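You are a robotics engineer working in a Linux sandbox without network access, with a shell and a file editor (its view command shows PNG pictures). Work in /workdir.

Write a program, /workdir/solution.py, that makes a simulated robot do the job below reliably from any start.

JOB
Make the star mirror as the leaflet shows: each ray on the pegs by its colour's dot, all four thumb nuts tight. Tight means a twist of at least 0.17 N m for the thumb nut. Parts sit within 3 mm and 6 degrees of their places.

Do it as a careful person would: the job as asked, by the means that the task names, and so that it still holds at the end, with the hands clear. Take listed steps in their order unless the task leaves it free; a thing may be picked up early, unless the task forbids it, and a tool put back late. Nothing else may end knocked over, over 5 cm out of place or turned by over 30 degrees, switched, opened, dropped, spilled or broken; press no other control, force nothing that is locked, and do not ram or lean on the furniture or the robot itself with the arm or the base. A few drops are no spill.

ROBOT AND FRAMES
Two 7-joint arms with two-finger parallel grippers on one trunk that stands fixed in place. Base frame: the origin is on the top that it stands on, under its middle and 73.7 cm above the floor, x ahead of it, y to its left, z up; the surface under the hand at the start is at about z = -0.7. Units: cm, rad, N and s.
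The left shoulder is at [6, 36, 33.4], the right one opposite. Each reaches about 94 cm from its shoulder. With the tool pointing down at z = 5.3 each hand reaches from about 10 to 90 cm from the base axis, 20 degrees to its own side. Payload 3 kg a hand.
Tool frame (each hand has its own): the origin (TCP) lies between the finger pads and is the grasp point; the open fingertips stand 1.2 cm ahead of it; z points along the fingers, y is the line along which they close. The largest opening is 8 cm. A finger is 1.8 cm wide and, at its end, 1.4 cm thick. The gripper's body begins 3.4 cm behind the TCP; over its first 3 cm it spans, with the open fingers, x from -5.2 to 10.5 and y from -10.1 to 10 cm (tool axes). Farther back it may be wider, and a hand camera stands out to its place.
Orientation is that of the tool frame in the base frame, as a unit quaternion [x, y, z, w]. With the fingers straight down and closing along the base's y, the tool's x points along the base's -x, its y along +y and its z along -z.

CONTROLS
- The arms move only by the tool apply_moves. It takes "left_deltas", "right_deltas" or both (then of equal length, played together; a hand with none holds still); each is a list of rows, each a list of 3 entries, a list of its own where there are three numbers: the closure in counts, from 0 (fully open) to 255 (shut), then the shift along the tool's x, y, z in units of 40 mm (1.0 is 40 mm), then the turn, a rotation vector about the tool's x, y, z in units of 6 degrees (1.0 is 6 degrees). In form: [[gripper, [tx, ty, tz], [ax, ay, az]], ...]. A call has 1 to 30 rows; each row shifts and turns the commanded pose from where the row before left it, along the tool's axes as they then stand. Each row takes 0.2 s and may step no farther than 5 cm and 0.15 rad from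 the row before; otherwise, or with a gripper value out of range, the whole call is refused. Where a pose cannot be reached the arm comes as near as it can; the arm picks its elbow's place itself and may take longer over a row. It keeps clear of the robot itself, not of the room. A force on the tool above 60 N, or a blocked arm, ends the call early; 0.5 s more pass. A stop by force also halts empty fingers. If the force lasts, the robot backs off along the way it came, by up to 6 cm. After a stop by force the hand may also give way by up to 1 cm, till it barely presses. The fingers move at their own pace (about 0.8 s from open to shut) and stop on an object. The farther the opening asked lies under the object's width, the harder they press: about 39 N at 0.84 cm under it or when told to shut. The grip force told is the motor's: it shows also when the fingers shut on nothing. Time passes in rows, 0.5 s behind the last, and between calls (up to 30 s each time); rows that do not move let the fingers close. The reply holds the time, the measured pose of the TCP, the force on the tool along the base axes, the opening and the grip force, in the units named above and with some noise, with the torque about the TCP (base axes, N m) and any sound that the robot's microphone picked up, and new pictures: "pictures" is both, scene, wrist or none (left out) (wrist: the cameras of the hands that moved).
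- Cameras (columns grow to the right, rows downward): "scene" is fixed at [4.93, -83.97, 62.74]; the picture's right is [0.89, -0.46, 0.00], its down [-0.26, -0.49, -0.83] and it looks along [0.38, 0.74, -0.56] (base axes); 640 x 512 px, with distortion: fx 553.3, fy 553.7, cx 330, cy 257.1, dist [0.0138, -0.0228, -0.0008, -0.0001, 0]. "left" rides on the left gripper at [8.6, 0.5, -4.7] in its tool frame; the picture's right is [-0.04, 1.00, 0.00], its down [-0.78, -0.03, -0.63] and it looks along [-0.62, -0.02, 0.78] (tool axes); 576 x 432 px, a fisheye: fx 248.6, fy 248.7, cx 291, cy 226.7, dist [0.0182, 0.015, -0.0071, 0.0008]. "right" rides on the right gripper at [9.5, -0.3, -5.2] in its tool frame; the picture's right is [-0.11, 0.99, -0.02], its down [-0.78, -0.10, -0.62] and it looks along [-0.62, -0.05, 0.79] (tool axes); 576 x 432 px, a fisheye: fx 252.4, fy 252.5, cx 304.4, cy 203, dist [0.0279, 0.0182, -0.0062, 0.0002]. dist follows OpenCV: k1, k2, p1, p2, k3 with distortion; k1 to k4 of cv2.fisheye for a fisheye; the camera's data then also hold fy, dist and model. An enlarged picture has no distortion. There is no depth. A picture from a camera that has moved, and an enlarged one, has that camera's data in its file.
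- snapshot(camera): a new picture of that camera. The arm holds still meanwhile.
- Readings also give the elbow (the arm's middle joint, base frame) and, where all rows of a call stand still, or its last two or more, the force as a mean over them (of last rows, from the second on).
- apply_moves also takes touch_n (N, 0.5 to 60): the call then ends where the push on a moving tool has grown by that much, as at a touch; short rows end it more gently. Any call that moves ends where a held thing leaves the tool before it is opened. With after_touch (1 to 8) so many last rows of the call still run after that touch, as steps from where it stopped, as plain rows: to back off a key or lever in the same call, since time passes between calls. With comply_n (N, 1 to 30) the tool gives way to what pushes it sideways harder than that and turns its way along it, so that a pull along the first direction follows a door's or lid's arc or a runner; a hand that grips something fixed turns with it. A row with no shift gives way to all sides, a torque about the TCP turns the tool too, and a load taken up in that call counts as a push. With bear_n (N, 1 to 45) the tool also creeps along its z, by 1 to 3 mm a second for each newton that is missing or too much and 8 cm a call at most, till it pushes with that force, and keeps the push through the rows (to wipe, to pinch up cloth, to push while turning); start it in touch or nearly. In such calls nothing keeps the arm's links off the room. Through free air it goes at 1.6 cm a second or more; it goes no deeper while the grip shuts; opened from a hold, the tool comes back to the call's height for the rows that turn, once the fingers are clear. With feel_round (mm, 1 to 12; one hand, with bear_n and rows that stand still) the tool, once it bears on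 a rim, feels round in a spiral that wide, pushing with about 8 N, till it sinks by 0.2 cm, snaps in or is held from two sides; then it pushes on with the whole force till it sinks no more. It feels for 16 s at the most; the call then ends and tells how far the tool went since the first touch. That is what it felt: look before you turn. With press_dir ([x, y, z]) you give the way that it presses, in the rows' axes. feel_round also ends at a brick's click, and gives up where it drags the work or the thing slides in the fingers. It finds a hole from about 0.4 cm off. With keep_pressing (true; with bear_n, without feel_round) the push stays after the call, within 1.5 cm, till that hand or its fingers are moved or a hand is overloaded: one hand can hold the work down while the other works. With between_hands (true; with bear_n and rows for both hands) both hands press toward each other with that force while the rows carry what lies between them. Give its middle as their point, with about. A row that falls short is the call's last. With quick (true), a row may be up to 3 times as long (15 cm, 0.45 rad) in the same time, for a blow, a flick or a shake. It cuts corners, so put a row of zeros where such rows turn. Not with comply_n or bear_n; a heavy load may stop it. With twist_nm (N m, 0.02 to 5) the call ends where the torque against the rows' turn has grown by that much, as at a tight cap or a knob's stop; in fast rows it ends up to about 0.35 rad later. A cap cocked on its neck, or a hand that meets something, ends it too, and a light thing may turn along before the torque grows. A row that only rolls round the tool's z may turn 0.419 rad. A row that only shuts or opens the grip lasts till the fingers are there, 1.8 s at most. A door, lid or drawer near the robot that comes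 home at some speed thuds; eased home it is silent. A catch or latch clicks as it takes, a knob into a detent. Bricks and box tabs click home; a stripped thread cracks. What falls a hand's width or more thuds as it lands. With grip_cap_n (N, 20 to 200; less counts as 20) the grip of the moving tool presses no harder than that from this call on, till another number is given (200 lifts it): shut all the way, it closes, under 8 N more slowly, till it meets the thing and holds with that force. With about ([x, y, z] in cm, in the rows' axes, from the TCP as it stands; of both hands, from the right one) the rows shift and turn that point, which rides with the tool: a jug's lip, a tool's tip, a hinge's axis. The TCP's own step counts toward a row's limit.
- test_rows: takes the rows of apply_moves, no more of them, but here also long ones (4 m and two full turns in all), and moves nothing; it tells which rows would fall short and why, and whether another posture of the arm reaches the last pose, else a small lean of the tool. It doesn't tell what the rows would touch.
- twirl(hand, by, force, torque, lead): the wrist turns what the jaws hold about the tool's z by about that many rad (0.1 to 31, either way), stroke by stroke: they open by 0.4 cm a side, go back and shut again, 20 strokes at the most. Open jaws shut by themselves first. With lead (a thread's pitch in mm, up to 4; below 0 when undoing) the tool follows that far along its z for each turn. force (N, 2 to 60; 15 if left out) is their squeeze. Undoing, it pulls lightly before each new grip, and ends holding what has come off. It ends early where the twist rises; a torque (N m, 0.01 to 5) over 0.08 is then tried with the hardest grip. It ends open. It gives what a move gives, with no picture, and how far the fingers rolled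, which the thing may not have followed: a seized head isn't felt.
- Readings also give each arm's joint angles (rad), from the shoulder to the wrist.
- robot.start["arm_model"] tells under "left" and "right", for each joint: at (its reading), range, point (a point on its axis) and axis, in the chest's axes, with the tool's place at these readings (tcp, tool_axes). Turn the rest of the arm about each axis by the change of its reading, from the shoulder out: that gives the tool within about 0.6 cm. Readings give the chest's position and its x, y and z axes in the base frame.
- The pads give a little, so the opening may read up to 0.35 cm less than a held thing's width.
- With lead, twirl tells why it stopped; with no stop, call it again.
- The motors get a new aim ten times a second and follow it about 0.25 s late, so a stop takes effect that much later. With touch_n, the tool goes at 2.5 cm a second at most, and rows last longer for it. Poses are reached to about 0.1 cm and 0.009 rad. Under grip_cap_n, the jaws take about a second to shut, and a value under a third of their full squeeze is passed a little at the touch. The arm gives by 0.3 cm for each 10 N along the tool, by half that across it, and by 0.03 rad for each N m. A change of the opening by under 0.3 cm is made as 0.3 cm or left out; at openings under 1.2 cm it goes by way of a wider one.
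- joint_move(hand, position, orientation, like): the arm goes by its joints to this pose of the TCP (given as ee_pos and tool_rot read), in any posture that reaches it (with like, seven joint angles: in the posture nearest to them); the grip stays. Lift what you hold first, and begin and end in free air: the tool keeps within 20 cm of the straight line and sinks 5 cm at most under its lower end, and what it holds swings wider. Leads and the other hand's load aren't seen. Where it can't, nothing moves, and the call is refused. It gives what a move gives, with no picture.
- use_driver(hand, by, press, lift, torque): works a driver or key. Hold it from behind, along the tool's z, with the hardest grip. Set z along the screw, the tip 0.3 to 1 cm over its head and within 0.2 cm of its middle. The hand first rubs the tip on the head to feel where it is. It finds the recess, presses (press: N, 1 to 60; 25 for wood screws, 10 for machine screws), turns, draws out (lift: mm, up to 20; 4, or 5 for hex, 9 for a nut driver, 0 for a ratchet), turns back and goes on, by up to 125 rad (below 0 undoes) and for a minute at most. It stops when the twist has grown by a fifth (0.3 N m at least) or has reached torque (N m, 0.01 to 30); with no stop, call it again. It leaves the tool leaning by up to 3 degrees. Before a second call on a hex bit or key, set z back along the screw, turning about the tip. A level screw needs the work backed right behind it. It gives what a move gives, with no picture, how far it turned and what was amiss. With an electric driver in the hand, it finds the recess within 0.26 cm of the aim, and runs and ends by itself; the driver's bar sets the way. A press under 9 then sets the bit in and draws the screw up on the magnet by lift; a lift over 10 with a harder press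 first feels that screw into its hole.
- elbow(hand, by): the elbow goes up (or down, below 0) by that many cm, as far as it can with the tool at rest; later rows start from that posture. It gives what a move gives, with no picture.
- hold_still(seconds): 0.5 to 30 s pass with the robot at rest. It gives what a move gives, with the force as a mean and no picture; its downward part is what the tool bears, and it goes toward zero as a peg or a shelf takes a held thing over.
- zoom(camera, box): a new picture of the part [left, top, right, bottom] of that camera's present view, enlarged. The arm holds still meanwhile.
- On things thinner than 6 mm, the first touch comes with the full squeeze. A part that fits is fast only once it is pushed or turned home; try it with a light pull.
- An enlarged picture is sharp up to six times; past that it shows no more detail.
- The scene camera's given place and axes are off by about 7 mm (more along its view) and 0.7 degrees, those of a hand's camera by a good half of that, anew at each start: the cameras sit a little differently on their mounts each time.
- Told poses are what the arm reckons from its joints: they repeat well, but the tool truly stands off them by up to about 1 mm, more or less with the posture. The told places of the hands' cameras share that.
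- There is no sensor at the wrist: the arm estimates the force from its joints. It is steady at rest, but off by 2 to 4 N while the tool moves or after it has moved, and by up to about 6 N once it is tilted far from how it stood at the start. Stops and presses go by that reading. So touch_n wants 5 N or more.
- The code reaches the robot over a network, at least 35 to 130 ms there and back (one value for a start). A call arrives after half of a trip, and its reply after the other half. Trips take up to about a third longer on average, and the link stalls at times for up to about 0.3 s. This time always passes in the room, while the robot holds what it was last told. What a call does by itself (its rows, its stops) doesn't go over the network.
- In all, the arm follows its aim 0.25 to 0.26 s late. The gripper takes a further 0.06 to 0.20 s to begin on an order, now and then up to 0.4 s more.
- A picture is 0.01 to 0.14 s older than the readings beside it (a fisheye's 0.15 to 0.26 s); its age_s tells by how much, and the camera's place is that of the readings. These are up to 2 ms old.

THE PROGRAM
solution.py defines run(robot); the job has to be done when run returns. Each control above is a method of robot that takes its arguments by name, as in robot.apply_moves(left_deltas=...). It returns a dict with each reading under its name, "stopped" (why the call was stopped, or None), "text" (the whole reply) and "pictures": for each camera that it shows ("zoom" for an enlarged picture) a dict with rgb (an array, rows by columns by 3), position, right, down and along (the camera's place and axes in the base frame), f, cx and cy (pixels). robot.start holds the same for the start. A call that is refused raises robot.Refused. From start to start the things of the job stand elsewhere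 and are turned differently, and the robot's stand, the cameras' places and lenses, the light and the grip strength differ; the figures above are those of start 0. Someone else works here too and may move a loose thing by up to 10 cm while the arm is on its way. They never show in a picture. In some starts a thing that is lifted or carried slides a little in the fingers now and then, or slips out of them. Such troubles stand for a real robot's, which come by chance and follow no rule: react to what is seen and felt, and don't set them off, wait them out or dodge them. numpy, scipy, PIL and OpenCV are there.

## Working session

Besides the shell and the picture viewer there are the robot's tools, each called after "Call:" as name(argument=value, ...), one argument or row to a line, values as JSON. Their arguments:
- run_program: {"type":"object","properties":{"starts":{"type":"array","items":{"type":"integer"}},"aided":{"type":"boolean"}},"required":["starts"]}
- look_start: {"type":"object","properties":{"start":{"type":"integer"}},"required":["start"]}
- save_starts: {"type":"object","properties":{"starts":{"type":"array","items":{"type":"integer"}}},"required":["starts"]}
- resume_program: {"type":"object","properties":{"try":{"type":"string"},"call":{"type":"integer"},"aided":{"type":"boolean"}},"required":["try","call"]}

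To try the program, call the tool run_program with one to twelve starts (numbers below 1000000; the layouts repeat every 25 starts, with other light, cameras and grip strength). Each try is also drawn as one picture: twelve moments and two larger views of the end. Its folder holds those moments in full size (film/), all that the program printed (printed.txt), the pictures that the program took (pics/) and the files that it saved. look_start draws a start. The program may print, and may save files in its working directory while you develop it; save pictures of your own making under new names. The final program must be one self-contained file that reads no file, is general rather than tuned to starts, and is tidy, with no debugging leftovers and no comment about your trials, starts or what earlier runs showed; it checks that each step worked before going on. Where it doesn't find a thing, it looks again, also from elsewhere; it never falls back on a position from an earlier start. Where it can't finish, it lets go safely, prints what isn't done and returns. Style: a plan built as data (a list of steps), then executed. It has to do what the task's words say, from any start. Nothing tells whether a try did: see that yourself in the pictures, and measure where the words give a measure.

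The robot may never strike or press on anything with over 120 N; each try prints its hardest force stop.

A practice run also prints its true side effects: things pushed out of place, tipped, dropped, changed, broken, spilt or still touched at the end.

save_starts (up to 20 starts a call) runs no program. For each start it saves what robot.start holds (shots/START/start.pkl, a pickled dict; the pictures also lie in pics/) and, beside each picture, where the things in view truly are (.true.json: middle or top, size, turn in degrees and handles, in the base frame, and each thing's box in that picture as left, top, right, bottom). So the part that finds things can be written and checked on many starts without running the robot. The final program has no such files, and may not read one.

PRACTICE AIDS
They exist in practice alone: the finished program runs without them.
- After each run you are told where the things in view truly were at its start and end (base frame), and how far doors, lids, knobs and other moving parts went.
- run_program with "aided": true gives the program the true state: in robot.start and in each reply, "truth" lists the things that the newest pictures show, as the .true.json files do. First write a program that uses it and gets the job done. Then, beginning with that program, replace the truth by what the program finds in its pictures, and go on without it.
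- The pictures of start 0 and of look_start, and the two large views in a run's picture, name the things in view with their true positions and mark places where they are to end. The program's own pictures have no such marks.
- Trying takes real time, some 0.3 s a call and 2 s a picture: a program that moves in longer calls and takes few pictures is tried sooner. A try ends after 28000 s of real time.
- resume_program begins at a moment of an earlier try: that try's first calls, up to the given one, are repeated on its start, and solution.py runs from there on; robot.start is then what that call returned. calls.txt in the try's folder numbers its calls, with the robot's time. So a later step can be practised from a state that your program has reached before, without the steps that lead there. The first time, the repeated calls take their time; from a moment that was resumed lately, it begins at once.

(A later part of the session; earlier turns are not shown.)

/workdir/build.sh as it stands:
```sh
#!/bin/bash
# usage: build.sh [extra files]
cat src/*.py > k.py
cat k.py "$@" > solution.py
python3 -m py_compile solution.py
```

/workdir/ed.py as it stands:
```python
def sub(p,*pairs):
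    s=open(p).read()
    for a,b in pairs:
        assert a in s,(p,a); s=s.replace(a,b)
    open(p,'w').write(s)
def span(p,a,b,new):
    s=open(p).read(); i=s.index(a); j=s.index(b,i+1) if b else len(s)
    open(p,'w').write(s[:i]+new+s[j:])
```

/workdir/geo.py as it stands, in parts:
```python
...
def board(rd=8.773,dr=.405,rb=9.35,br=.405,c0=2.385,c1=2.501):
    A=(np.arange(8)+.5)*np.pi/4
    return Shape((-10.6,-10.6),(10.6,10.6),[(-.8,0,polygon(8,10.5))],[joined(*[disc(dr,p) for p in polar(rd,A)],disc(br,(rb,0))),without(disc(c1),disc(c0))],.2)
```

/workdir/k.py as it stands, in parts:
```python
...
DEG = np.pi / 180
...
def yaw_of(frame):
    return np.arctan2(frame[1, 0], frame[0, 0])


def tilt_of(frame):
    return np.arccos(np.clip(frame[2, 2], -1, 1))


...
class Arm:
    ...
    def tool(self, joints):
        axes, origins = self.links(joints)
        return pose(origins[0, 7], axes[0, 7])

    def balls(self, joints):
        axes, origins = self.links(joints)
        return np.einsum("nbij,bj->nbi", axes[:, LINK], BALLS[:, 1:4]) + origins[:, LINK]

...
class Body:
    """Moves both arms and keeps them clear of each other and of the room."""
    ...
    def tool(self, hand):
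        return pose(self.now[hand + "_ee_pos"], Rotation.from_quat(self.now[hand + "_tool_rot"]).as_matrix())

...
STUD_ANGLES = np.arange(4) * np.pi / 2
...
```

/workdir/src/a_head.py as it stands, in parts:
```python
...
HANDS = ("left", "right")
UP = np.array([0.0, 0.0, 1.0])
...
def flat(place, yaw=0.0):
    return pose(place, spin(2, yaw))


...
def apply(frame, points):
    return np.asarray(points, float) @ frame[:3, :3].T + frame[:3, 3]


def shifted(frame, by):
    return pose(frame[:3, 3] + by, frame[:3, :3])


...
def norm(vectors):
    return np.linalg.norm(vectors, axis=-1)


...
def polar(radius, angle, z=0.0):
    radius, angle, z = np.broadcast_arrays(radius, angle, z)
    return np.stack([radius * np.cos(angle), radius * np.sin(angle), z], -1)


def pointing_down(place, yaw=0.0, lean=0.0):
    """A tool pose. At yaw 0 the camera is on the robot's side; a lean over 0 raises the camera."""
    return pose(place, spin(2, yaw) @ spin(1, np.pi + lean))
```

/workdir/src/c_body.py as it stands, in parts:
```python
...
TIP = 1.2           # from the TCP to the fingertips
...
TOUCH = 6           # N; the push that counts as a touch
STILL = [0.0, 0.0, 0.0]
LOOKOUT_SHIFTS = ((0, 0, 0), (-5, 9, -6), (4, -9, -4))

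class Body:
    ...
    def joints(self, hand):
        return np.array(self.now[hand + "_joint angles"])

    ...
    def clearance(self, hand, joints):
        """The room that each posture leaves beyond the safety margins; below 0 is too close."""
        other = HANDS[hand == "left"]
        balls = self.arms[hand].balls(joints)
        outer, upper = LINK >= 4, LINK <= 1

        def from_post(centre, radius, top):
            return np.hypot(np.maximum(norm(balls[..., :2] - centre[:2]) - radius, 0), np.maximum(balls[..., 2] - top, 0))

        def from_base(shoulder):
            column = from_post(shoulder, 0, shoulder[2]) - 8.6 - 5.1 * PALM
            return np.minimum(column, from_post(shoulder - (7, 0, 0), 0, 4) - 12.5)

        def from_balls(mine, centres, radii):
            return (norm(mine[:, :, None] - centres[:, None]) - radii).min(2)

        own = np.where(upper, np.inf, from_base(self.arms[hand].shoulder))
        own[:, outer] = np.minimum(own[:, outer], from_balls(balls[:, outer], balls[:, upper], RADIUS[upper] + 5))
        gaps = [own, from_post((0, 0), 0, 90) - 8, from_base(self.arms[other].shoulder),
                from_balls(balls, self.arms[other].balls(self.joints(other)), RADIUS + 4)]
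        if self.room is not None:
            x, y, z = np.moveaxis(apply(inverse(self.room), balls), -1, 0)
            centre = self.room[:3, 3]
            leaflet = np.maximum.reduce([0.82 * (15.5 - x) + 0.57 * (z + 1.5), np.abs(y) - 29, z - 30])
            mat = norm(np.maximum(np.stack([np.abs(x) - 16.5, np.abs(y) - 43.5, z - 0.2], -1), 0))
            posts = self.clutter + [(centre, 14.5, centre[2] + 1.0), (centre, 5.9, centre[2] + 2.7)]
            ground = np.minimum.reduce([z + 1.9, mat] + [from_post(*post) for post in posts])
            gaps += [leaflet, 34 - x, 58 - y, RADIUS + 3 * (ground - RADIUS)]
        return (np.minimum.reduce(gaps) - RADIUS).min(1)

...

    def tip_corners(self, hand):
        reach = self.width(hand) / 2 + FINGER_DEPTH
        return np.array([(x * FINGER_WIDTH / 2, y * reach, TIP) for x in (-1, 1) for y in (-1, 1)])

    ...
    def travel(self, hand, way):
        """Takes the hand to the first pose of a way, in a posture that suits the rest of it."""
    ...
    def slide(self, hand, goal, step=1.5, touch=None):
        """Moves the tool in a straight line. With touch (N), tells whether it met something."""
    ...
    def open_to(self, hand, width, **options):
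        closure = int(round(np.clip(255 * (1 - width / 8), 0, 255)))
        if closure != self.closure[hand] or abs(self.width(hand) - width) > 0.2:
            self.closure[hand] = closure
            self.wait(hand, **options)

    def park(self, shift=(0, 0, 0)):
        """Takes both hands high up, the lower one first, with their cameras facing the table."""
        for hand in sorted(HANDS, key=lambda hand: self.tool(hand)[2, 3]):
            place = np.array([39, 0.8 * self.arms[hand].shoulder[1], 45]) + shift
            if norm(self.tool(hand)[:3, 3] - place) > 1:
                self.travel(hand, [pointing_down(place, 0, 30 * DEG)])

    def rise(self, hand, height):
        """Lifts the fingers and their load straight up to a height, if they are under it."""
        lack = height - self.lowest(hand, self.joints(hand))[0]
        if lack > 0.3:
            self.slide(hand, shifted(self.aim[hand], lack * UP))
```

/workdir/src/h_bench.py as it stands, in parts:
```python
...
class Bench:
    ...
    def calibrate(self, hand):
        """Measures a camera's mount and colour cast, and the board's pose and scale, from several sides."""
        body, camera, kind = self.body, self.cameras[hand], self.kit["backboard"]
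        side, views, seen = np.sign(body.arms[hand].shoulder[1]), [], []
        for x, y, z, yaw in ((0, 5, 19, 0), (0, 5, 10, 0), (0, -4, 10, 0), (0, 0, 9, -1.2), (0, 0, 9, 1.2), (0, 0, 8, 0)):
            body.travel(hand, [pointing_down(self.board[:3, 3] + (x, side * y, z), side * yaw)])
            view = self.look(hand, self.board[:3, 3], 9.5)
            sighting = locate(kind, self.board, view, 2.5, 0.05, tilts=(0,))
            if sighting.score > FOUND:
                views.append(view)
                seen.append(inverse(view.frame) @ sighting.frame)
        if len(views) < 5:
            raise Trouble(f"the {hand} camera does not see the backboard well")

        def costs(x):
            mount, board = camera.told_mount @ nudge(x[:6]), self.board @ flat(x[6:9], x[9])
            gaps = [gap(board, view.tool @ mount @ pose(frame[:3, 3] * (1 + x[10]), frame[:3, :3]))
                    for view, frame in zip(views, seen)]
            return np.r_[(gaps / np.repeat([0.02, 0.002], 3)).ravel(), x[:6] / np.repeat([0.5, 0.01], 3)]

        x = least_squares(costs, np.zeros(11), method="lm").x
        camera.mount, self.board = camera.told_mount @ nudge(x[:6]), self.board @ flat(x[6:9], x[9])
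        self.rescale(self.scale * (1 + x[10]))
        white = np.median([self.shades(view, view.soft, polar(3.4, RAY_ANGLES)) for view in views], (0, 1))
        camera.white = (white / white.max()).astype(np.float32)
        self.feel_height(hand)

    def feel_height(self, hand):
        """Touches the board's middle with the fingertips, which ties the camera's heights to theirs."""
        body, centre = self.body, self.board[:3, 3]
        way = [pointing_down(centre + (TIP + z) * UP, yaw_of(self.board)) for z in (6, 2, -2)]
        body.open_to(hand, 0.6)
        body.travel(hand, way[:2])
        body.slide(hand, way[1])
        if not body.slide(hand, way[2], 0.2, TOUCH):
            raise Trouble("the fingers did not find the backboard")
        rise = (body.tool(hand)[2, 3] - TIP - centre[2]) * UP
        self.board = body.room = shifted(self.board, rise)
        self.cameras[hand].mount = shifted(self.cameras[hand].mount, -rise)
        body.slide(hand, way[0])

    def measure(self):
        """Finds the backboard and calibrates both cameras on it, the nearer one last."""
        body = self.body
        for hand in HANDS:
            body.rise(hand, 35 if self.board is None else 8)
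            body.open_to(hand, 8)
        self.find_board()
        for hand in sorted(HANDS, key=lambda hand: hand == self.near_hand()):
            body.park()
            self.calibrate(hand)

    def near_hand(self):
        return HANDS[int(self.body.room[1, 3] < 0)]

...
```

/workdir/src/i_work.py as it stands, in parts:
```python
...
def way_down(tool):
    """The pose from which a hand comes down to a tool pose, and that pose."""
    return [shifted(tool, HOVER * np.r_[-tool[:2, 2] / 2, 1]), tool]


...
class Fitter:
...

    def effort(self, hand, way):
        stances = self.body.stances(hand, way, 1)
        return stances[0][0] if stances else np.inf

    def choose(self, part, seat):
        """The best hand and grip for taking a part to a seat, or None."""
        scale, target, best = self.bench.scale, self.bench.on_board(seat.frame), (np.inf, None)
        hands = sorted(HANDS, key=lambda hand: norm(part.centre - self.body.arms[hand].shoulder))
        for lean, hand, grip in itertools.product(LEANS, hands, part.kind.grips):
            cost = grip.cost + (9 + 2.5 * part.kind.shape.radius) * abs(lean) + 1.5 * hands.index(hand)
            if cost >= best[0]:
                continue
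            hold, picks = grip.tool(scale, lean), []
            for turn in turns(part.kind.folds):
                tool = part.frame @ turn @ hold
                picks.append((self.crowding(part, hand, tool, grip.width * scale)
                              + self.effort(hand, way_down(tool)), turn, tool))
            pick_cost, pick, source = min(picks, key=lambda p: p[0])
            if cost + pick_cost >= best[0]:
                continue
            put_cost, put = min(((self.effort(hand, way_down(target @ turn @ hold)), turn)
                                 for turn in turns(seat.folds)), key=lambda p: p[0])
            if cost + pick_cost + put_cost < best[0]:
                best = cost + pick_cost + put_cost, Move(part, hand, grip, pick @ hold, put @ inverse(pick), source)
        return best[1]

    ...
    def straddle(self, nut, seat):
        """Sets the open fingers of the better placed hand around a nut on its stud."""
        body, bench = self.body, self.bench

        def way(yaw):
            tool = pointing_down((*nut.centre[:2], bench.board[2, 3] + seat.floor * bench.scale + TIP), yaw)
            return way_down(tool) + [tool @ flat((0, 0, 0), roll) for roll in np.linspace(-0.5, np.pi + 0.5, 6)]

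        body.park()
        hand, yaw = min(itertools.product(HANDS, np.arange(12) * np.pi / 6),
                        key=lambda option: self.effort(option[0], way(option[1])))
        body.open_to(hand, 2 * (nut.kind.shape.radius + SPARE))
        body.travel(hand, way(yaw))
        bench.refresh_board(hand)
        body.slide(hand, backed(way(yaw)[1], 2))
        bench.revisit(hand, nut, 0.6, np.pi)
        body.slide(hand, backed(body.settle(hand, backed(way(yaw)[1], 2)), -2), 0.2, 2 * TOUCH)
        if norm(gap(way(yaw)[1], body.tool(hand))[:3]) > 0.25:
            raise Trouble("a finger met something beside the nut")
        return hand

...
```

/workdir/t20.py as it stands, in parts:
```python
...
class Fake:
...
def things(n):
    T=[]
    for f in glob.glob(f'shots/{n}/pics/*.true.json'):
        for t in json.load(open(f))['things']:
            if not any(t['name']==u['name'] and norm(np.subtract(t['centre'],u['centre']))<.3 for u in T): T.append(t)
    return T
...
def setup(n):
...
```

```bash
cd /workdir && cat dev.py x2.py x3.py t20.py t22.py t26.py lg.sh tr.sh; ls; ls runs | tail -20; ls shots; nproc
```

```text
# ---- development logging
import sys,pickle,time,traceback,functools
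np.set_printoptions(suppress=True,precision=2,linewidth=200)
DEV=dict(n=0,depth=0,body=None)
def short(x):
    if isinstance(x,np.ndarray) and x.shape==(4,4): return '<%.2f %.2f %.2f y%.1f t%.1f>'%(*x[:3,3],yaw_of(x)/DEG,min(tilt_of(x),np.pi-tilt_of(x))/DEG)
    if isinstance(x,Kind): return x.name
    if isinstance(x,Part): return x.kind.name+short(x.frame)
    if isinstance(x,Sighting): return 'S%.2f%s'%(x.score,short(x.frame))
    if isinstance(x,(float,np.floating)): return '%.2f'%x
    if isinstance(x,(list,tuple)): return '['+' '.join(short(y) for y in x[:8])+']'
    if isinstance(x,(str,int,bool,np.bool_,np.ndarray)) or x is None: return str(x)
    if isinstance(x,Move): return '{%s %s %s}'%(x.hand,short(x.part),short(x.hold))
    if isinstance(x,Seat): return str(Step('',x))[5:].replace(' degrees from the brown dot','')
    return ''
def say(*a): print(' '*DEV['depth']+' '.join(x if isinstance(x,str) else short(x) for x in a),flush=True)
def logged(f,enter=True):
    @functools.wraps(f)
    def g(*a,**k):
        head=f.__name__+' '+' '.join(short(x) for x in a)
        if enter: say('%s @%.0f #%d'%(head,DEV['body'].now['clock'] if DEV['body'] else 0,DEV['n']))
        DEV['depth']+=1
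        try: r=f(*a,**k)
        except Exception as e: say('!!',f.__name__,repr(e)); raise
        finally: DEV['depth']-=1
        if not enter: say(head,'->',r)
        elif r is not None: say(' ->',r)
        return r
    return g
_call=Body.call
def call(self,name,**k):
    DEV['body']=self
    try: r=_call(self,name,**k)
    except Refusal as e:
        say('ODD refused',name,str(e)[:300],*([self.joints(k['hand']),np.array(k['like'])] if 'like' in k else [])); raise
    DEV['n']+=1
    if name=='joint_move' and np.abs(self.joints(k['hand'])-k['like']).max()>.15: say('ODD posture',self.joints(k['hand']),np.array(k['like']))
    odd=[l[:200] for l in r['text'].split('\n') if l and not l.startswith(('left_','right_','clock','chest','head pan','left joints','right joints','stopped')) and name not in('zoom','snapshot')]
    if r.get('stopped') or odd: say('  #%d'%DEV['n'],name,str(r.get('stopped'))[:100],'ODD '+' | '.join(odd) if odd else '',*[self.tool(h) for h in HANDS if h+'_deltas' in k or k.get('hand')==h])
    return r
Body.call=call
_locate=locate
def locate(kind,frame,view,*a,**k):
    t=time.time(); r=_locate(kind,frame,view,*a,**k); say('locate #%d'%DEV['n'],kind,frame,'->',r,'d',gap(frame,r.frame)*[1,1,1,57,57,57],'%.1fs'%(time.time()-t))
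    im=view.rgb[...,::-1].astype('u1').copy()
    for p in view.outline(kind.shape,r.frame,k.get('others',()))[1]: cv2.circle(im,tuple(np.rint(p).astype(int)),1,(0,255,0),-1)
    cv2.putText(im,'%d %.2f'%(DEV['n'],r.score),(5,25),0,.9,(0,0,255),2); cv2.imwrite('v%04d.jpg'%DEV['n'],im)
    if r.score<.75:
        v=copy.copy(view); v.tints={}; v.soft=None; v.rgb=v.rgb.astype('u1'); c=v.camera; v.camera=None
        pickle.dump((kind.name,kind.shape.radius,frame,vars(v),c.mount,c.white,a,{x:y for x,y in k.items() if x!='others'},[(s.high,f) for s,f in k.get('others',())]),open('v%04d.pkl'%DEV['n'],'wb'))
    return r
def instrument(cls,names,enter=True):
    for n in names.split():
        if hasattr(cls,n): setattr(cls,n,logged(getattr(cls,n),enter))
instrument(Bench,'find_board calibrate survey dot_colours')
instrument(Fitter,'fit check pick insert press tighten straddle set_down relay recover')
instrument(Fitter,'choose confirm wrench',False)
_of=Bench.offsets
def of(self,part,seat):
    r=_of(self,part,seat)
    if sys._getframe(1).f_code.co_name in('confirm','tighten'): say('offsets',r)
    return r
Bench.offsets=of
_wr=Fitter.wrench
def wr(self,hand):
    DEV['tw']=[]; r=_wr(self,hand); say('twists',' '.join(DEV['tw'])); return r
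Fitter.wrench=wr
_tw=Body.twist
def tw(self,hand):
    r=_tw(self,hand); DEV['tw'].append('%.2f/%.2f'%(r,self.width(hand))); return r
Body.twist=tw
Body.force=lambda s,h:np.array(s.now[h+'_ft_force'])
_ot=Body.open_to
def ot(self,hand,w,**k):
    _ot(self,hand,w,**k)
    if w==0: say('closed',self.width(hand),self.now[hand+'_grip_force'],self.force(hand),self.tool(hand),self.joints(hand)[::2])
Body.open_to=ot
_fit=fit
def fit(*a,**k):
    r=_fit(*a,**k); DEV.setdefault('fs',[]).append(r.score); return r
_rb=Bench.refresh_board
def rb(self,hand):
    b=self.board; DEV['fs']=[]; _rb(self,hand); say('board #%d'%DEV['n'],max(DEV['fs']),gap(b,self.board)[[0,1,2,5]]*[1,1,1,57],'' if b is not self.board else 'FAILED')
Bench.refresh_board=rb
def wrapped(main):
    def run(robot):
        old=sys.stdout; sys.stdout=open('log.txt','w'); t=time.time()
        try: main(robot)
        except Exception: traceback.print_exc(file=sys.stdout); print('CRASH',file=old)
        finally:
            print('END',time.time()-t,DEV['body'].now['clock']); sys.stdout.close(); sys.stdout=old
    return run
run=wrapped(run)
@wrapped
def run(robot):
    B=Body(robot); out={}
    for h,s in (('right',-1),('left',1)):
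        for k,(x,y,z,lean) in enumerate(((42,36,45,-30),(42,36,60,-30))):
            axes=spin(0,-s*1.57)@pointing_down((0,0,0),0,lean*DEG)[:3,:3]
            try: B.travel(h,[pose((x,s*y,z),axes)])
            except Trouble as e: say(str(e)); continue
            B.rest(h); p=B.call('snapshot',camera=h)['pictures'][h]; cv2.imwrite('up%s%d.png'%(h,k),p['rgb'][:,:,::-1]); out[h,k]=p
        B.park()
    pickle.dump(out,open('up.pkl','wb'))
from k import *
import k,pickle,json,glob,sys,time
np.set_printoptions(suppress=True,precision=2,linewidth=200)
class Fake:
    class Refused(Exception): pass
    def __init__(s,n):
        s.start=pickle.load(open(f'shots/{n}/start.pkl','rb')); s.n=0; s.len=0; s.top=0; s.ref=0
    def put(s,h,q):
        T=s.body.arms[h].tool(q)
        return {h+'_joint angles':list(q),h+'_ee_pos':T[:3,3],h+'_tool_rot':Rotation.from_matrix(T[:3,:3]).as_quat(),'stopped':None}
    def joint_move(s,hand,position,like,orientation):
        q=np.linspace(s.body.joints(hand),like,30); p=s.body.arms[hand].links(q)[1][:,7]
        d=p[-1]-p[0]; t=np.clip((p-p[0])@d/(d@d+1e-9),0,1)
        if norm(p-p[0]-t[:,None]*d).max()>20 or p[:,2].min()<min(p[0,2],p[-1,2])-5: s.ref+=1; raise s.Refused('line')
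        s.n+=1; s.len+=np.abs(q[-1]-q[0]).max(); s.top=max(s.top,p[:,2].max()); return s.put(hand,np.array(like))
    def go(s,h,T):
        q=s.body.joints(h); q,ok=s.body.arms[h].follow(q,T[:3,3],T[:3,:3]); s.body.now.update(s.put(h,q[0])); s.body.aim[h]=T
def things(n):
    T=[]
    for f in glob.glob(f'shots/{n}/pics/*.true.json'):
        for t in json.load(open(f))['things']:
            if not any(t['name']==u['name'] and norm(np.subtract(t['centre'],u['centre']))<.3 for u in T): T.append(t)
    return T
KIT=make_kit(); k.make_kit=lambda:KIT
def setup(n):
    R=Fake(n); B=R.body=Body(R); N=Bench(B); T=things(n)
    b=[t for t in T if 'leaf' in t['name']][0]; r=[t for t in T if 'ray' in t['name']]; N.rescale(r[0]['size'][0]/11.32); s=N.scale; y=(b['yaw']+90)*DEG
    N.board=B.room=flat((*np.mean([t['centre'][:2] for t in r],0),r[0]['foot_top_z'][0]+.1),y)
    for t in T:
        nm=t['name'].split()[-1]
        if nm in('ray','strap','mirror','ring','nut'):
            f=flat((*t['centre'][:2],t['foot_top_z'][0]),(t['yaw']+(90 if nm=='strap' else 0))*DEG)
            N.parts.append(Part([q for q in N.kit.values() if q.name.endswith(nm)][0],f@pose((-1.4*s,0,0)) if nm=='ray' else f))
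    for h in HANDS: R.go(h,shifted(B.tool(h),UP*(36-B.tool(h)[2,3])))
    B.park(); return R,B,N,Fitter(B,N)
if __name__=='__main__':
  jit=float(sys.argv[1]); rng=np.random.default_rng(int(sys.argv[2])); S=[]
  for n in map(int,sys.argv[3:]):
    R,B,N,F=setup(n); seats=[s.seat for s in make_plan(['pink']*8) if s.action=='fit']; home=dict(B.now)
    for p in N.parts:
        if jit: p.frame=shifted(p.frame,polar(rng.uniform(0,jit),rng.uniform(0,7)))@flat((0,0,0),rng.normal(0,.3))
        seat=rng.choice([s for s in seats if s.kind==p.kind.name]); t=time.time()
        B.clutter=[(u.centre,u.kind.shape.radius,u.top+.3) for u in N.parts if 'nut' in u.kind.name or 'nut' not in p.kind.name]
        m=F.choose(p,seat); tc=time.time()-t
        if not m: print(n,'NO MOVE',p.kind.name,p.centre); continue
        h=m.hand; B.now[h+'_width']=m.grip.width
        try:
            st='pick'; w=way_down(m.source); B.travel(h,w); q0=B.joints(h); F.carry(m); R.go(h,w[0])
            R.n=R.len=R.top=0
            st='carry'; B.travel(h,way_down(N.on_board(seat.frame)@m.turn@m.hold)); q1=B.joints(h); c=(R.n,R.len,R.top); B.load[h]=np.zeros((0,3))
            st='park'; B.park(); S.append([*c,abs(q0[4])>1.6,abs(q1[4])>1.6,(np.pi-tilt_of(m.hold))/DEG,tc,time.time()-t-tc])
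            if c[2]>30 or S[-1][5]>15: print(n,'high',p.kind.name,h,p.centre,q0,q1,np.array(S[-1]))
        except Trouble as e:
            print(n,st,p.kind.name,p.centre,e,B.joints(h),'%.1fs'%(time.time()-t)); B.load[h]=np.zeros((0,3)); B.now=dict(home)
  S=np.array(S); print(len(S),'moves len top flip flip lean tchoose troute'); print(S.mean(0)); print(np.percentile(S,(50,90,100),axis=0))
from t20 import *
def parts(B,hand,joints):
    self=B; arm, other = self.arms[hand], HANDS[hand == "left"]
    balls = arm.balls(joints); outer, upper = LINK >= 4, LINK <= 1
    def from_post(centre, radius, top): return np.hypot(norm(balls[..., :2] - centre), np.maximum(balls[..., 2] - top, 0)) - radius
    def from_balls(mine, centres, radii): return (norm(mine[:, :, None] - centres[:, None]) - radii).min(2)
    d=dict(own=np.where(upper,99,from_post(arm.shoulder[:2], 9.6, 33)),foot=np.where(upper,99,from_post(arm.shoulder[:2] - (7, 0), 12.5, 4)),
      self=np.where(outer,from_balls(balls, balls[:, upper], RADIUS[upper] + 2),99),post=from_post((0, 0), 8, 90),osh=from_post(self.arms[other].shoulder[:2], 10, 33),
      oarm=from_balls(balls, self.arms[other].balls(self.joints(other)), RADIUS + 3))
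    return {k:v-RADIUS for k,v in d.items()}
def show(B,h,q):
    return ' '.join('%s %.1f(L%d)'%(k,v.min(),LINK[v.argmin()]) for k,v in parts(B,h,q).items())
if __name__=='__main__':
    R,B,N,F=setup(5)
    T=pointing_down((19.93,38.1,1.9),-12.3*DEG,10*DEG)
    for c,q in B.stances('left',[backed(T,6),T]):
        print(round(c,1),q)
        for P in (backed(T,6),backed(T,1.7),pointing_down((20.56,38,5.5),-12.3*DEG,10*DEG),pointing_down((20.56,38,7.6),-12.3*DEG,10*DEG)):
            q2=B.arms['left'].follow(q,P[:3,3],P[:3,:3])[0]; print('    ',q2,show(B,'left',q2))
    R,B,N,F=setup(0); print(B.joints('left'))
    for h in HANDS:
      for lean in (0,10,20,30,40,50,-20,-30):
        best=(-99,)
        for yaw in np.arange(-180,180,15):
            T=pointing_down((10,25.3,1.3),yaw*DEG,lean*DEG); q=B.arms[h].postures(T)
            if len(q):
                c=B.clearance(h,q); k=c.argmax()
                if c[k]>best[0]: best=(c[k],yaw,q[k])
        if len(best)>1: print(h,lean,'%.1f'%best[0],best[1],best[2],show(B,h,best[2]))
from t20 import *
from mont import mont
P=pickle.load(open(sys.argv[1]+'/up.pkl','rb')); R,B,N,F=setup(int(sys.argv[2])); S=2; ims=[]
Z,Y=np.meshgrid(np.arange(120,20,-1/S),np.arange(100,-130,-1/S),indexing='ij')
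for key,p in P.items():
    V=Camera(p,np.eye(4)).lens; uv=V.project(apply(N.board,np.stack([0*Z+float(sys.argv[3]),Y,Z],-1)))
    out=cv2.remap(p['rgb'][...,::-1].copy(),uv.astype('f4'),None,1)
    for z in range(40,120,10): cv2.line(out,(0,(120-z)*S),(30,(120-z)*S),(255,0,0),1); cv2.putText(out,str(z),(0,(120-z)*S),0,.35,(0,255,255))
    for y in range(-120,100,20):
        cv2.putText(out,str(y),((100-y)*S,10),0,.35,(0,255,255))
        for z in range(40,120,10): cv2.circle(out,((100-y)*S,(120-z)*S),1,(255,0,0),-1)
    cv2.putText(out,str(apply(inverse(N.board),p['position']).round()),(5,195),0,.45,(0,255,255)); ims.append(out)
mont(ims,2,scale=1.4)
#!/bin/bash
sed 's/\(locate #[0-9]*\) [a-z ]*<[^>]*> -> /\1 /; s/stopped in row.*the commanded */touch /; s/  */ /g' $1/log.txt | cut -c1-${2:-170}
#!/bin/bash
for d in "$@"; do echo "== $d $(grep -h 'END\|assembled\|Not done' $d/log.txt | tr '\n' ' ')"; grep -n "^ *Trouble\|ODD\|FAILED\|Traceb" $d/log.txt | cut -c1-180 | head -${N:-12}; done
__pycache__
a.png
build.sh
collect.py
data.py
dev.py
dump.py
dump2.py
ed.py
geo.py
k.py
lg.sh
lib0.py
lib1.py
m.png
mirror.png
mont.py
nut.png
o1.txt
o2.txt
pics
prep.py
ray.png
ring.png
runs
sc.py
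shots
solution.py
src
src_bak1
src_bak2
start0
strap.png
t1.py
t10.py
t11.py
t12.py
t13.py
t2.py
t20.py
t21.py
t22.py
t23.py
t24.py
t25.py
t26.py
t3.py
t4.py
t5.py
t6.py
t7.py
t8.py
t9.py
top.py
tr.sh
x1.py
x2.py
x3.py
x4.py
016_start50
017_start35
018_start35
019_start35
020_start50
021_start50
022_start0
022_start5
023_start50
024_start0
024_start30
025_start31
025_start33
025_start35
025_start57
025_start61
025_start75
026_start57
027_start57
028_start57
0
1
10
11
2
25
26
27
28
29
3
30
31
32
33
34
35
36
4
5
50
51
52
55
6
7
8
9
2
```

```bash
cd /workdir && ./tr.sh runs/025*; ./build.sh dev.py x2.py; cat > t27.py <<'E'
from t20 import *
for n in list(range(12))+list(range(25,37)):
    R=Fake(n); B=R.body=Body(R); T=things(n)
    b=[t for t in T if 'leaf' in t['name']][0]; r=[t for t in T if 'ray' in t['name']]
    print(n,'board',np.mean([t['centre'][:2] for t in r],0),round(b['yaw']+90,1),'z',r[0]['foot_top_z'][0],'L',B.tool('left')[:3,3],'R',B.tool('right')[:3,3], round(tilt_of(B.tool('left'))/DEG),round(yaw_of(B.tool('left'))/DEG),round(yaw_of(B.tool('right'))/DEG))
    if n<12: print('     ',[(t['name'][-12:],np.round(t['centre']).astype(int).tolist()) for t in T if 'ray' not in t['name']])
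E
python3 t27.py
```

```text
== runs/025_start31 The star mirror is assembled and its four nuts are tight. END 1681.0481715202332 1155.7 
74:  ODD refused joint_move it found no way there; nothing moved [ 0.13  0.36  0.82  2.56  2.46 -0.42 -1.81] [ 1.06  0.57  0.04  1.96 -0.07  0.59 -0.77]
75:  ODD refused joint_move it found no way there; nothing moved [ 0.13  0.36  0.82  2.56  2.46 -0.42 -1.81] [ 0.6   0.47  0.43  2.26  1.2   0.08 -1.29]
121:  ODD refused joint_move it found no way there; nothing moved [-0.78  0.26  0.78  2.66  2.59 -0.35  0.18] [ 0.31  0.1   0.14  2.78 -0.06  0.26  1.63]
122:  ODD refused joint_move it found no way there; nothing moved [-0.78  0.26  0.78  2.66  2.59 -0.35  0.18] [-0.23  0.18  0.46  2.72  1.27 -0.05  0.9 ]
139:  ODD posture [ 0.58 -0.02  0.13  2.98 -0.    0.17 -2.87] [ 1.04 -0.02 -0.34  2.98 -0.05  0.18 -2.85]
283:  ODD refused joint_move it found no way there; nothing moved [-1.08  0.21  0.52  2.82  2.61 -0.35  0.13] [ 0.25 -0.04  0.15  2.8   0.26  0.15  0.34]
284:  ODD refused joint_move it found no way there; nothing moved [-1.08  0.21  0.52  2.82  2.61 -0.35  0.13] [-0.42  0.08  0.34  2.81  1.43 -0.1   0.23]
364:  ODD posture [0.45 0.05 0.1  2.71 0.06 0.56 0.18] [ 0.67  0.05 -0.12  2.7   0.09  0.56  0.15]
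== runs/025_start33 Not done: END 102.19502091407776 133.1 
13:Trouble: the left arm finds no clear way to [33. 28. 20.]
26:Trouble: the left arm finds no clear way to [33. 28. 20.]
39:Trouble: the left arm finds no clear way to [33. 28. 20.]
== runs/025_start35 Not done: END 109.278728723526 143.8 
13:Trouble: the left arm finds no clear way to [33. 29. 20.]
26:Trouble: the left arm finds no clear way to [33. 29. 20.]
39:Trouble: the left arm finds no clear way to [33. 29. 20.]
== runs/025_start57 The star mirror is assembled and its four nuts are tight. END 1660.188042640686 1151.9 
18: ODD posture [ 0.09  0.01  0.48  2.95 -0.03  0.19  0.78] [-0.23  0.01  0.79  2.95 -0.06  0.18  0.79]
48:  ODD posture [ 0.33  0.02 -0.43  2.94 -0.47  0.18  0.6 ] [ 0.65  0.02 -0.73  2.94 -0.41  0.18  0.55]
122:   #232 joint_move stopped (right hand): the arm was blocked (hand on something outside); the commanded pose is now the ODD the right wrist leant on something, up to 80 N | har
124:Trouble: stopped (right hand): the arm was blocked (hand on something outside); the commanded pose is now the measured one
128:   #233 joint_move None ODD hardest press of base, trunk or arm so far: 76 N | stops so far: 1 <38.99 -28.81 44.98 y-180.0 t29.9>
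131:    #234 apply_moves None ODD hardest press of base, trunk or arm so far: 76 N | stops so far: 1 <38.99 28.74 44.99 y-179.8 t30.0>
132:  ODD posture [-0.22  0.02 -0.1   2.96 -0.11  0.15 -0.02] [-0.37  0.02  0.04  2.95 -0.13  0.15 -0.01]
133:    #235 joint_move None ODD hardest press of base, trunk or arm so far: 76 N | stops so far: 1 <36.97 45.76 7.71 y-169.2 t1.4>
134:    #236 apply_moves None ODD hardest press of base, trunk or arm so far: 76 N | stops so far: 1 <36.97 45.75 7.71 y-169.3 t1.3>
136:    #238 apply_moves None ODD hardest press of base, trunk or arm so far: 76 N | stops so far: 1 <36.98 45.76 3.47 y-169.0 t0.1>
137:    #239 apply_moves None ODD hardest press of base, trunk or arm so far: 76 N | stops so far: 1 <36.97 45.77 3.49 y-169.0 t0.1>
139:    #241 apply_moves None ODD hardest press of base, trunk or arm so far: 76 N | stops so far: 1 <37.06 45.81 3.44 y-169.0 t0.1>
== runs/025_start61 Not done: END 521.7916615009308 432.4 
45:  ODD posture [-0.08  0.04 -0.09  2.92  0.01  0.18 -0.51] [-0.29  0.04  0.11  2.92 -0.02  0.18 -0.49]
127:  ODD refused joint_move it found no way there; nothing moved [ 0.03  0.21  0.09  2.62 -0.06  0.3  -3.14] [ 0.02  0.39  0.71  2.46  2.54 -0.45 -2.53]
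128:  ODD refused joint_move it found no way there; nothing moved [-0.01  0.3   0.43  2.56  1.16 -0.08 -2.77] [ 0.02  0.39  0.71  2.46  2.54 -0.45 -2.53]
187:Trouble: no mirror is seen within reach
194:Trouble: no mirror is seen within reach
201:Trouble: no mirror is seen within reach
208:Trouble: no mirror is seen within reach
215:Trouble: no mirror is seen within reach
222:Trouble: no mirror is seen within reach
229:Trouble: no mirror is seen within reach
236:Trouble: no mirror is seen within reach
== runs/025_start75 The star mirror is assembled and its four nuts are tight. END 1696.554519891739 1110.9 
189:  ODD posture [-0.08 -0.01 -0.28  2.66 -2.04 -0.02  0.11] [ 0.23 -0.01 -0.58  2.66 -2.06 -0.03  0.13]
195:  ODD refused joint_move it found no way there; nothing moved [ 0.41  0.17 -0.83  2.78 -2.67 -0.28  0.1 ] [ 0.8   0.21  0.01  2.58 -0.01  0.36 -0.05]
196:  ODD refused joint_move it found no way there; nothing moved [ 0.41  0.17 -0.83  2.78 -2.67 -0.28  0.1 ] [ 0.61  0.19 -0.41  2.68 -1.34  0.04  0.03]
0 board [36.74 -3.77] 3.0 z 0.9 L [49.38 20.22 34.15] R [ 58.63 -27.87  23.7 ] 180 180 180
      [('hanger strap', [41, 32, 1]), ('round mirror', [27, -42, 1]), ('clamp ring', [46, -38, 1]), ('thumb nut', [25, 35, 1]), ('thumb nut', [32, 30, 1]), ('thumb nut', [29, 39, 0]), ('leaflet', [65, -1, 14]), ('ed backboard', [37, -4, 2])]
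1 board [37.67 10.66] -2.0 z 1.2 L [38.19 40.78 28.87] R [66.49  0.26 26.21] 180 180 180
      [('hanger strap', [47, 48, 1]), ('round mirror', [23, -24, 1]), ('clamp ring', [43, -26, 2]), ('thumb nut', [29, 44, 1]), ('thumb nut', [25, 56, 0]), ('thumb nut', [33, 45, 1]), ('thumb nut', [46, 55, 0]), ('leaflet', [65, 10, 12])]
2 board [35.72 -2.16] -3.0 z 1.0 L [61.42 30.34 30.34] R [ 52.41 -15.97  34.29] 180 180 180
      [('hanger strap', [46, 34, 1]), ('round mirror', [29, -44, 1]), ('clamp ring', [41, -39, 1]), ('thumb nut', [25, 32, 1]), ('thumb nut', [29, 39, 1]), ('thumb nut', [33, 34, 1]), ('thumb nut', [42, 40, 1]), ('leaflet', [63, -6, 13])]
3 board [36.98 18.41] -1.0 z 1.4 L [38.97 56.94 27.35] R [55.42  8.81 26.23] 180 180 180
      [('hanger strap', [46, 56, 2]), ('round mirror', [21, -21, 1]), ('clamp ring', [44, -19, 2]), ('thumb nut', [18, 53, 0]), ('thumb nut', [24, 59, 1]), ('thumb nut', [34, 56, 1]), ('thumb nut', [45, 64, 0]), ('leaflet', [63, 14, 12])]
4 board [38.51  3.55] -8.0 z 1.5 L [58.35 17.2  31.32] R [ 61.34 -22.37  29.19] 180 180 -180
      [('hanger strap', [51, 39, 2]), ('round mirror', [28, -34, 2]), ('clamp ring', [41, -34, 2]), ('thumb nut', [31, 40, 1]), ('thumb nut', [36, 41, 1]), ('thumb nut', [39, 36, 1]), ('thumb nut', [53, 47, 0]), ('leaflet', [65, -4, 14])]
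5 board [34.61  3.57] 1.0 z 0.8 L [46.29 31.93 33.11] R [60.96 -7.21 27.37] 180 180 180
      [('hanger strap', [40, 39, 1]), ('round mirror', [28, -35, 1]), ('clamp ring', [44, -31, 1]), ('thumb nut', [20, 38, 1]), ('thumb nut', [22, 43, 1]), ('thumb nut', [28, 34, 1]), ('thumb nut', [33, 49, 0]), ('leaflet', [63, 7, 12])]
6 board [36.66 12.45] -5.0 z 1.0 L [51.55 47.04 31.28] R [67.67 -6.69 32.73] 180 180 180
      [('hanger strap', [46, 49, 1]), ('round mirror', [21, -22, 1]), ('clamp ring', [42, -25, 1]), ('thumb nut', [22, 58, 0]), ('thumb nut', [34, 49, 1]), ('thumb nut', [39, 52, 1]), ('leaflet', [65, 11, 13])]
7 board [33.34 18.41] 10.0 z 0.8 L [44.02 38.85 33.98] R [ 50.47 -13.54  32.74] 180 180 180
      [('hanger strap', [34, 54, 1]), ('round mirror', [27, -19, 1]), ('clamp ring', [47, -15, 1]), ('thumb nut', [14, 49, 1]), ('thumb nut', [18, 60, 0]), ('thumb nut', [24, 55, 1]), ('thumb nut', [31, 59, 1]), ('leaflet', [60, 23, 13])]
8 board [33.02 22.86] 2.0 z 1.0 L [ 6.65 66.76 31.98] R [51.67  3.13 27.3 ] 180 180 180
      [('hanger strap', [39, 60, 1]), ('round mirror', [18, -15, 1]), ('clamp ring', [43, -13, 1]), ('thumb nut', [17, 55, 1]), ('thumb nut', [17, 62, 1]), ('thumb nut', [27, 56, 1]), ('thumb nut', [31, 65, 1]), ('leaflet', [61, 32, 12])]
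9 board [36.71 -0.1 ] -6.0 z 1.4 L [60.13 33.96 30.42] R [ 55.73 -19.48  25.66] 180 -180 180
      [('hanger strap', [47, 34, 2]), ('round mirror', [25, -44, 1]), ('clamp ring', [40, -36, 2]), ('thumb nut', [32, 36, 1]), ('thumb nut', [36, 45, 0]), ('thumb nut', [35, 33, 1]), ('thumb nut', [42, 39, 1]), ('leaflet', [65, -3, 13])]
10 board [32.79 24.11] 6.0 z 1.0 L [34.89 47.79 30.18] R [55.1   4.76 32.11] 180 180 180
      [('hanger strap', [37, 61, 1]), ('round mirror', [21, -18, 1]), ('clamp ring', [44, -11, 1]), ('thumb nut', [18, 58, 1]), ('thumb nut', [15, 61, 1]), ('thumb nut', [24, 59, 1]), ('thumb nut', [32, 67, 0]), ('leaflet', [59, 27, 13])]
11 board [38.4  13.89] -14.0 z 0.9 L [44.98 49.86 31.03] R [47.73  8.64 26.04] 180 -180 180
      [('hanger strap', [55, 48, 1]), ('round mirror', [17, -26, 1]), ('clamp ring', [37, -23, 1]), ('thumb nut', [31, 48, 1]), ('thumb nut', [35, 61, 0]), ('thumb nut', [44, 45, 1]), ('thumb nut', [45, 54, 1]), ('leaflet', [65, 1, 13])]
25 board [36.74 -3.75] 3.0 z 0.9 L [57.69 27.02 32.43] R [ 50.02 -17.19  34.2 ] 180 180 180
26 board [37.67 10.66] -2.0 z 1.2 L [40.39 53.69 34.49] R [54.39  9.28 31.37] 180 180 180
27 board [35.72 -2.16] -3.0 z 1.0 L [57.93 33.89 30.17] R [ 54.42 -18.54  26.84] 180 180 -180
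28 board [36.98 18.41] -1.0 z 1.4 L [40.67 51.12 30.13] R [55.71  5.23 28.54] 180 180 180
29 board [38.51  3.55] -8.0 z 1.5 L [52.09 15.63 35.08] R [ 60.95 -28.79  27.88] 180 180 -180
30 board [34.61  3.57] 1.0 z 0.8 L [53.03 45.07 26.43] R [64.55 -4.56 24.38] 180 180 180
31 board [36.66 12.45] -5.0 z 1.0 L [48.26 37.8  33.04] R [66.02 -2.71 26.92] 180 180 180
32 board [33.34 18.41] 10.0 z 0.8 L [51.65 39.03 29.33] R [62.66 -4.6  26.66] 180 180 180
33 board [33.02 22.86] 2.0 z 1.0 L [ 6.65 66.78 29.27] R [54.82 11.1  34.37] 180 180 180
34 board [36.71 -0.1 ] -6.0 z 1.4 L [54.4  30.32 25.14] R [ 59.12 -21.46  33.23] 180 180 180
35 board [32.79 24.11] 6.0 z 1.0 L [ 6.65 66.81 30.1 ] R [61.25 10.99 24.24] 180 180 180
36 board [38.4  13.89] -14.0 z 0.9 L [39.46 56.16 31.33] R [59.07  7.43 28.23] 180 -180 180
```

```bash
cd /workdir && cp -r src src_bak3 && cat > e1.py <<'E'
from ed import *
sub('src/c_body.py',
('LOOKOUT_SHIFTS = ((0, 0, 0), (-5, 9, -6), (4, -9, -4))','LOOKOUT_SHIFTS = ((0, 0, 0), (-4, 8, -2), (3, -8, -3))'),
('''        gaps = [own, from_post((0, 0), 0, 90) - 8, from_base(self.arms[other].shoulder),''',
 '''        shelf = np.minimum(76, 91 - balls[..., 0] / 2) - balls[..., 2]
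        gaps = [own, shelf, from_post((0, 0), 0, 90) - 8, from_base(self.arms[other].shoulder),'''),
('''    def tip_corners(self, hand):''','''    def effort(self, hand, way):
        stances = self.stances(hand, way, 1)
        return stances[0][0] if stances else np.inf

    def easiest(self, hand, ways):
        return min(ways, key=lambda way: self.effort(hand, way))

    def tip_corners(self, hand):'''),
('''        """Takes both hands high up, the lower one first, with their cameras facing the table."""
        for hand in sorted(HANDS, key=lambda hand: self.tool(hand)[2, 3]):
            place = np.array([39, 0.8 * self.arms[hand].shoulder[1], 45]) + shift
''','''        """Takes both hands up and aside, the lower one first, with their cameras facing the table."""
        middle = 0 if self.room is None else self.room[1, 3]
        for hand in sorted(HANDS, key=lambda hand: self.tool(hand)[2, 3]):
            place = np.array([36, SIDE[hand] * (28 + max(0, SIDE[hand] * middle)), 38]) + shift
'''))
sub('src/a_head.py',('UP = np','SIDE = {"left": 1, "right": -1}\nUP = np'))
span('src/i_work.py','    def effort(self, hand, way):','    def choose(','')
sub('src/i_work.py',('+ self.effort(hand','+ self.body.effort(hand'),('min(((self.effort(hand','min(((self.body.effort(hand'),('self.effort(option[0]','body.effort(option[0]'))
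sub('src/h_bench.py',
('''        side, views, seen = np.sign(body.arms[hand].shoulder[1]), [], []
        for x, y, z, yaw in ((0, 5, 19, 0), (0, 5, 10, 0), (0, -4, 10, 0), (0, 0, 9, -1.2), (0, 0, 9, 1.2), (0, 0, 8, 0)):
            body.travel(hand, [pointing_down(self.board[:3, 3] + (x, side * y, z), side * yaw)])
''','''        side, views, seen = SIDE[hand], [], []
        for y, z, yaw in ((5, 19, 0), (5, 10, 0), (-4, 10, 0), (0, 9, -1.2), (0, 9, 1.2), (0, 8, 0)):
            place = self.board[:3, 3] + (0, side * y, z)
            place[0] += max(0, 33 - norm(place[:2] - body.arms[hand].shoulder[:2]))
            body.travel(hand, [pointing_down(place, side * yaw)])
'''),
('''        way = [pointing_down(centre + (TIP + z) * UP, yaw_of(self.board)) for z in (6, 2, -2)]
        body.open_to(hand, 0.6)
        body.travel(hand, way[:2])
        body.slide(hand, way[1])
        if not body.slide(hand, way[2], 0.2, TOUCH):
''','''        way = body.easiest(hand, [[pointing_down(centre + (TIP + z) * UP, yaw) for z in (6, 2)] for yaw in STUD_ANGLES])
        body.open_to(hand, 0.6)
        body.travel(hand, way)
        body.slide(hand, way[1])
        if not body.slide(hand, shifted(way[1], -4 * UP), 0.2, TOUCH):
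'''),
('''            body.rise(hand, 35 if self.board is None else 8)
''','''            body.rise(hand, 8)
            if self.board is None:
                x, _, z = body.aim[hand][:3, 3]
                body.slide(hand, shifted(body.aim[hand], (min(0, 46 - x), 0, max(0, 35 - z))))
'''))
E
python3 e1.py && ./build.sh dev.py x2.py && cat > t28.py <<'E'
from t20 import *
import itertools
R,B,N,F=setup(0); home=dict(B.now); N.parts=[]
def note(*a): print('   ',*a)
for bx,by,yw in [(36,-4,3),(33,23,2),(33,24,6),(31,30,12),(31,30,-12),(32,34,0),(39,30,-10),(31,-10,10),(39,-10,-15),(39,-10,15),(31,10,15),(31,10,-15)]:
    B.now=dict(home); N.board=B.room=flat((bx,by,1),yw*DEG); t=time.time(); out=[]
    try:
        for s in LOOKOUT_SHIFTS[::-1]: B.park(s); out.append(min(B.clearance(h,B.joints(h))[0] for h in HANDS))
        for hand in HANDS:
            side=SIDE[hand]; R.n=0; fl=0
            for y, z, yaw in ((5, 19, 0), (5, 10, 0), (-4, 10, 0), (0, 9, -1.2), (0, 9, 1.2), (0, 8, 0)):
                place = N.board[:3, 3] + (0, side * y, z)
                place[0] += max(0, 33 - norm(place[:2] - B.arms[hand].shoulder[:2]))
                try: B.travel(hand, [pointing_down(place, side * yaw)]); fl+=abs(B.joints(hand)[4])>1
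                except Trouble as e: note(e,yaw)
            centre=N.board[:3,3]
            way = B.easiest(hand, [[pointing_down(centre + (TIP + z) * UP, yaw) for z in (6, 2)] for yaw in STUD_ANGLES])
            try: B.travel(hand,way)
            except Trouble as e: note('feel',e)
            out+=[R.n,fl,B.joints(hand)[4]]
            B.park()
        hand=N.near_hand(); B.travel(hand,[pointing_down(B.room[:3, 3] + (3, 0, 16), 0, 20 * DEG)]); B.park()
        for a in STUD_ANGLES:
            def way(yaw):
                tool = pointing_down(apply(N.board,polar(4.2,a,1.65+TIP)), yaw)
                return way_down(tool) + [tool @ flat((0, 0, 0), roll) for roll in np.linspace(-0.5, np.pi + 0.5, 6)]
            out.append(min(B.effort(h,way(y)) for h,y in itertools.product(HANDS, np.arange(12) * np.pi / 6)))
    except Trouble as e: note('X',e)
    print(bx,by,yw,np.array(out),'%.0fs'%(time.time()-t))
E
python3 t28.py
```

```text
36 -4 3 [2.67 2.97 1.61 8.   0.   0.08 7.   0.   0.03 0.49 0.51 0.53 0.52] 3s
33 23 2 [ 2.92  2.87  3.29  7.    0.    2.54 10.    0.   -0.14  1.78  2.17  2.11  1.84] 3s
33 24 6 [ 2.92  2.87  3.29  7.    0.   -2.55 10.    0.   -0.14  1.78  2.18  2.12  1.85] 3s
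31 30 12 [ 2.92  2.87  3.29  7.    0.   -2.54  8.    0.   -0.26  2.1   2.39  2.96  1.96] 2s
    X the right arm finds no clear way to [ 39. -36.  35.]
31 30 -12 [] 0s
32 34 0 [ 2.92  2.87  3.29  7.    0.   -2.56  8.    0.   -0.37  2.35  4.77  3.93  2.19] 2s
39 30 -10 [ 2.92  2.87  3.29  7.    0.   -0.    9.    0.   -0.09  0.9   2.63  2.05  1.69] 3s
    X the left arm finds no clear way to [39. 20. 35.]
31 -10 10 [] 0s
39 -10 -15 [2.67 2.97 1.61 9.   0.   0.05 7.   0.   0.05 0.53 0.5  0.52 0.55] 3s
    X the left arm finds no clear way to [39. 20. 35.]
39 -10 15 [] 0s
31 10 15 [ 2.66  2.84  1.84  7.    0.   -0.04 10.    0.   -0.06  0.76  1.87  2.04  0.54] 3s
    X the right arm finds no clear way to [ 39. -36.  35.]
31 10 -15 [] 0s
```

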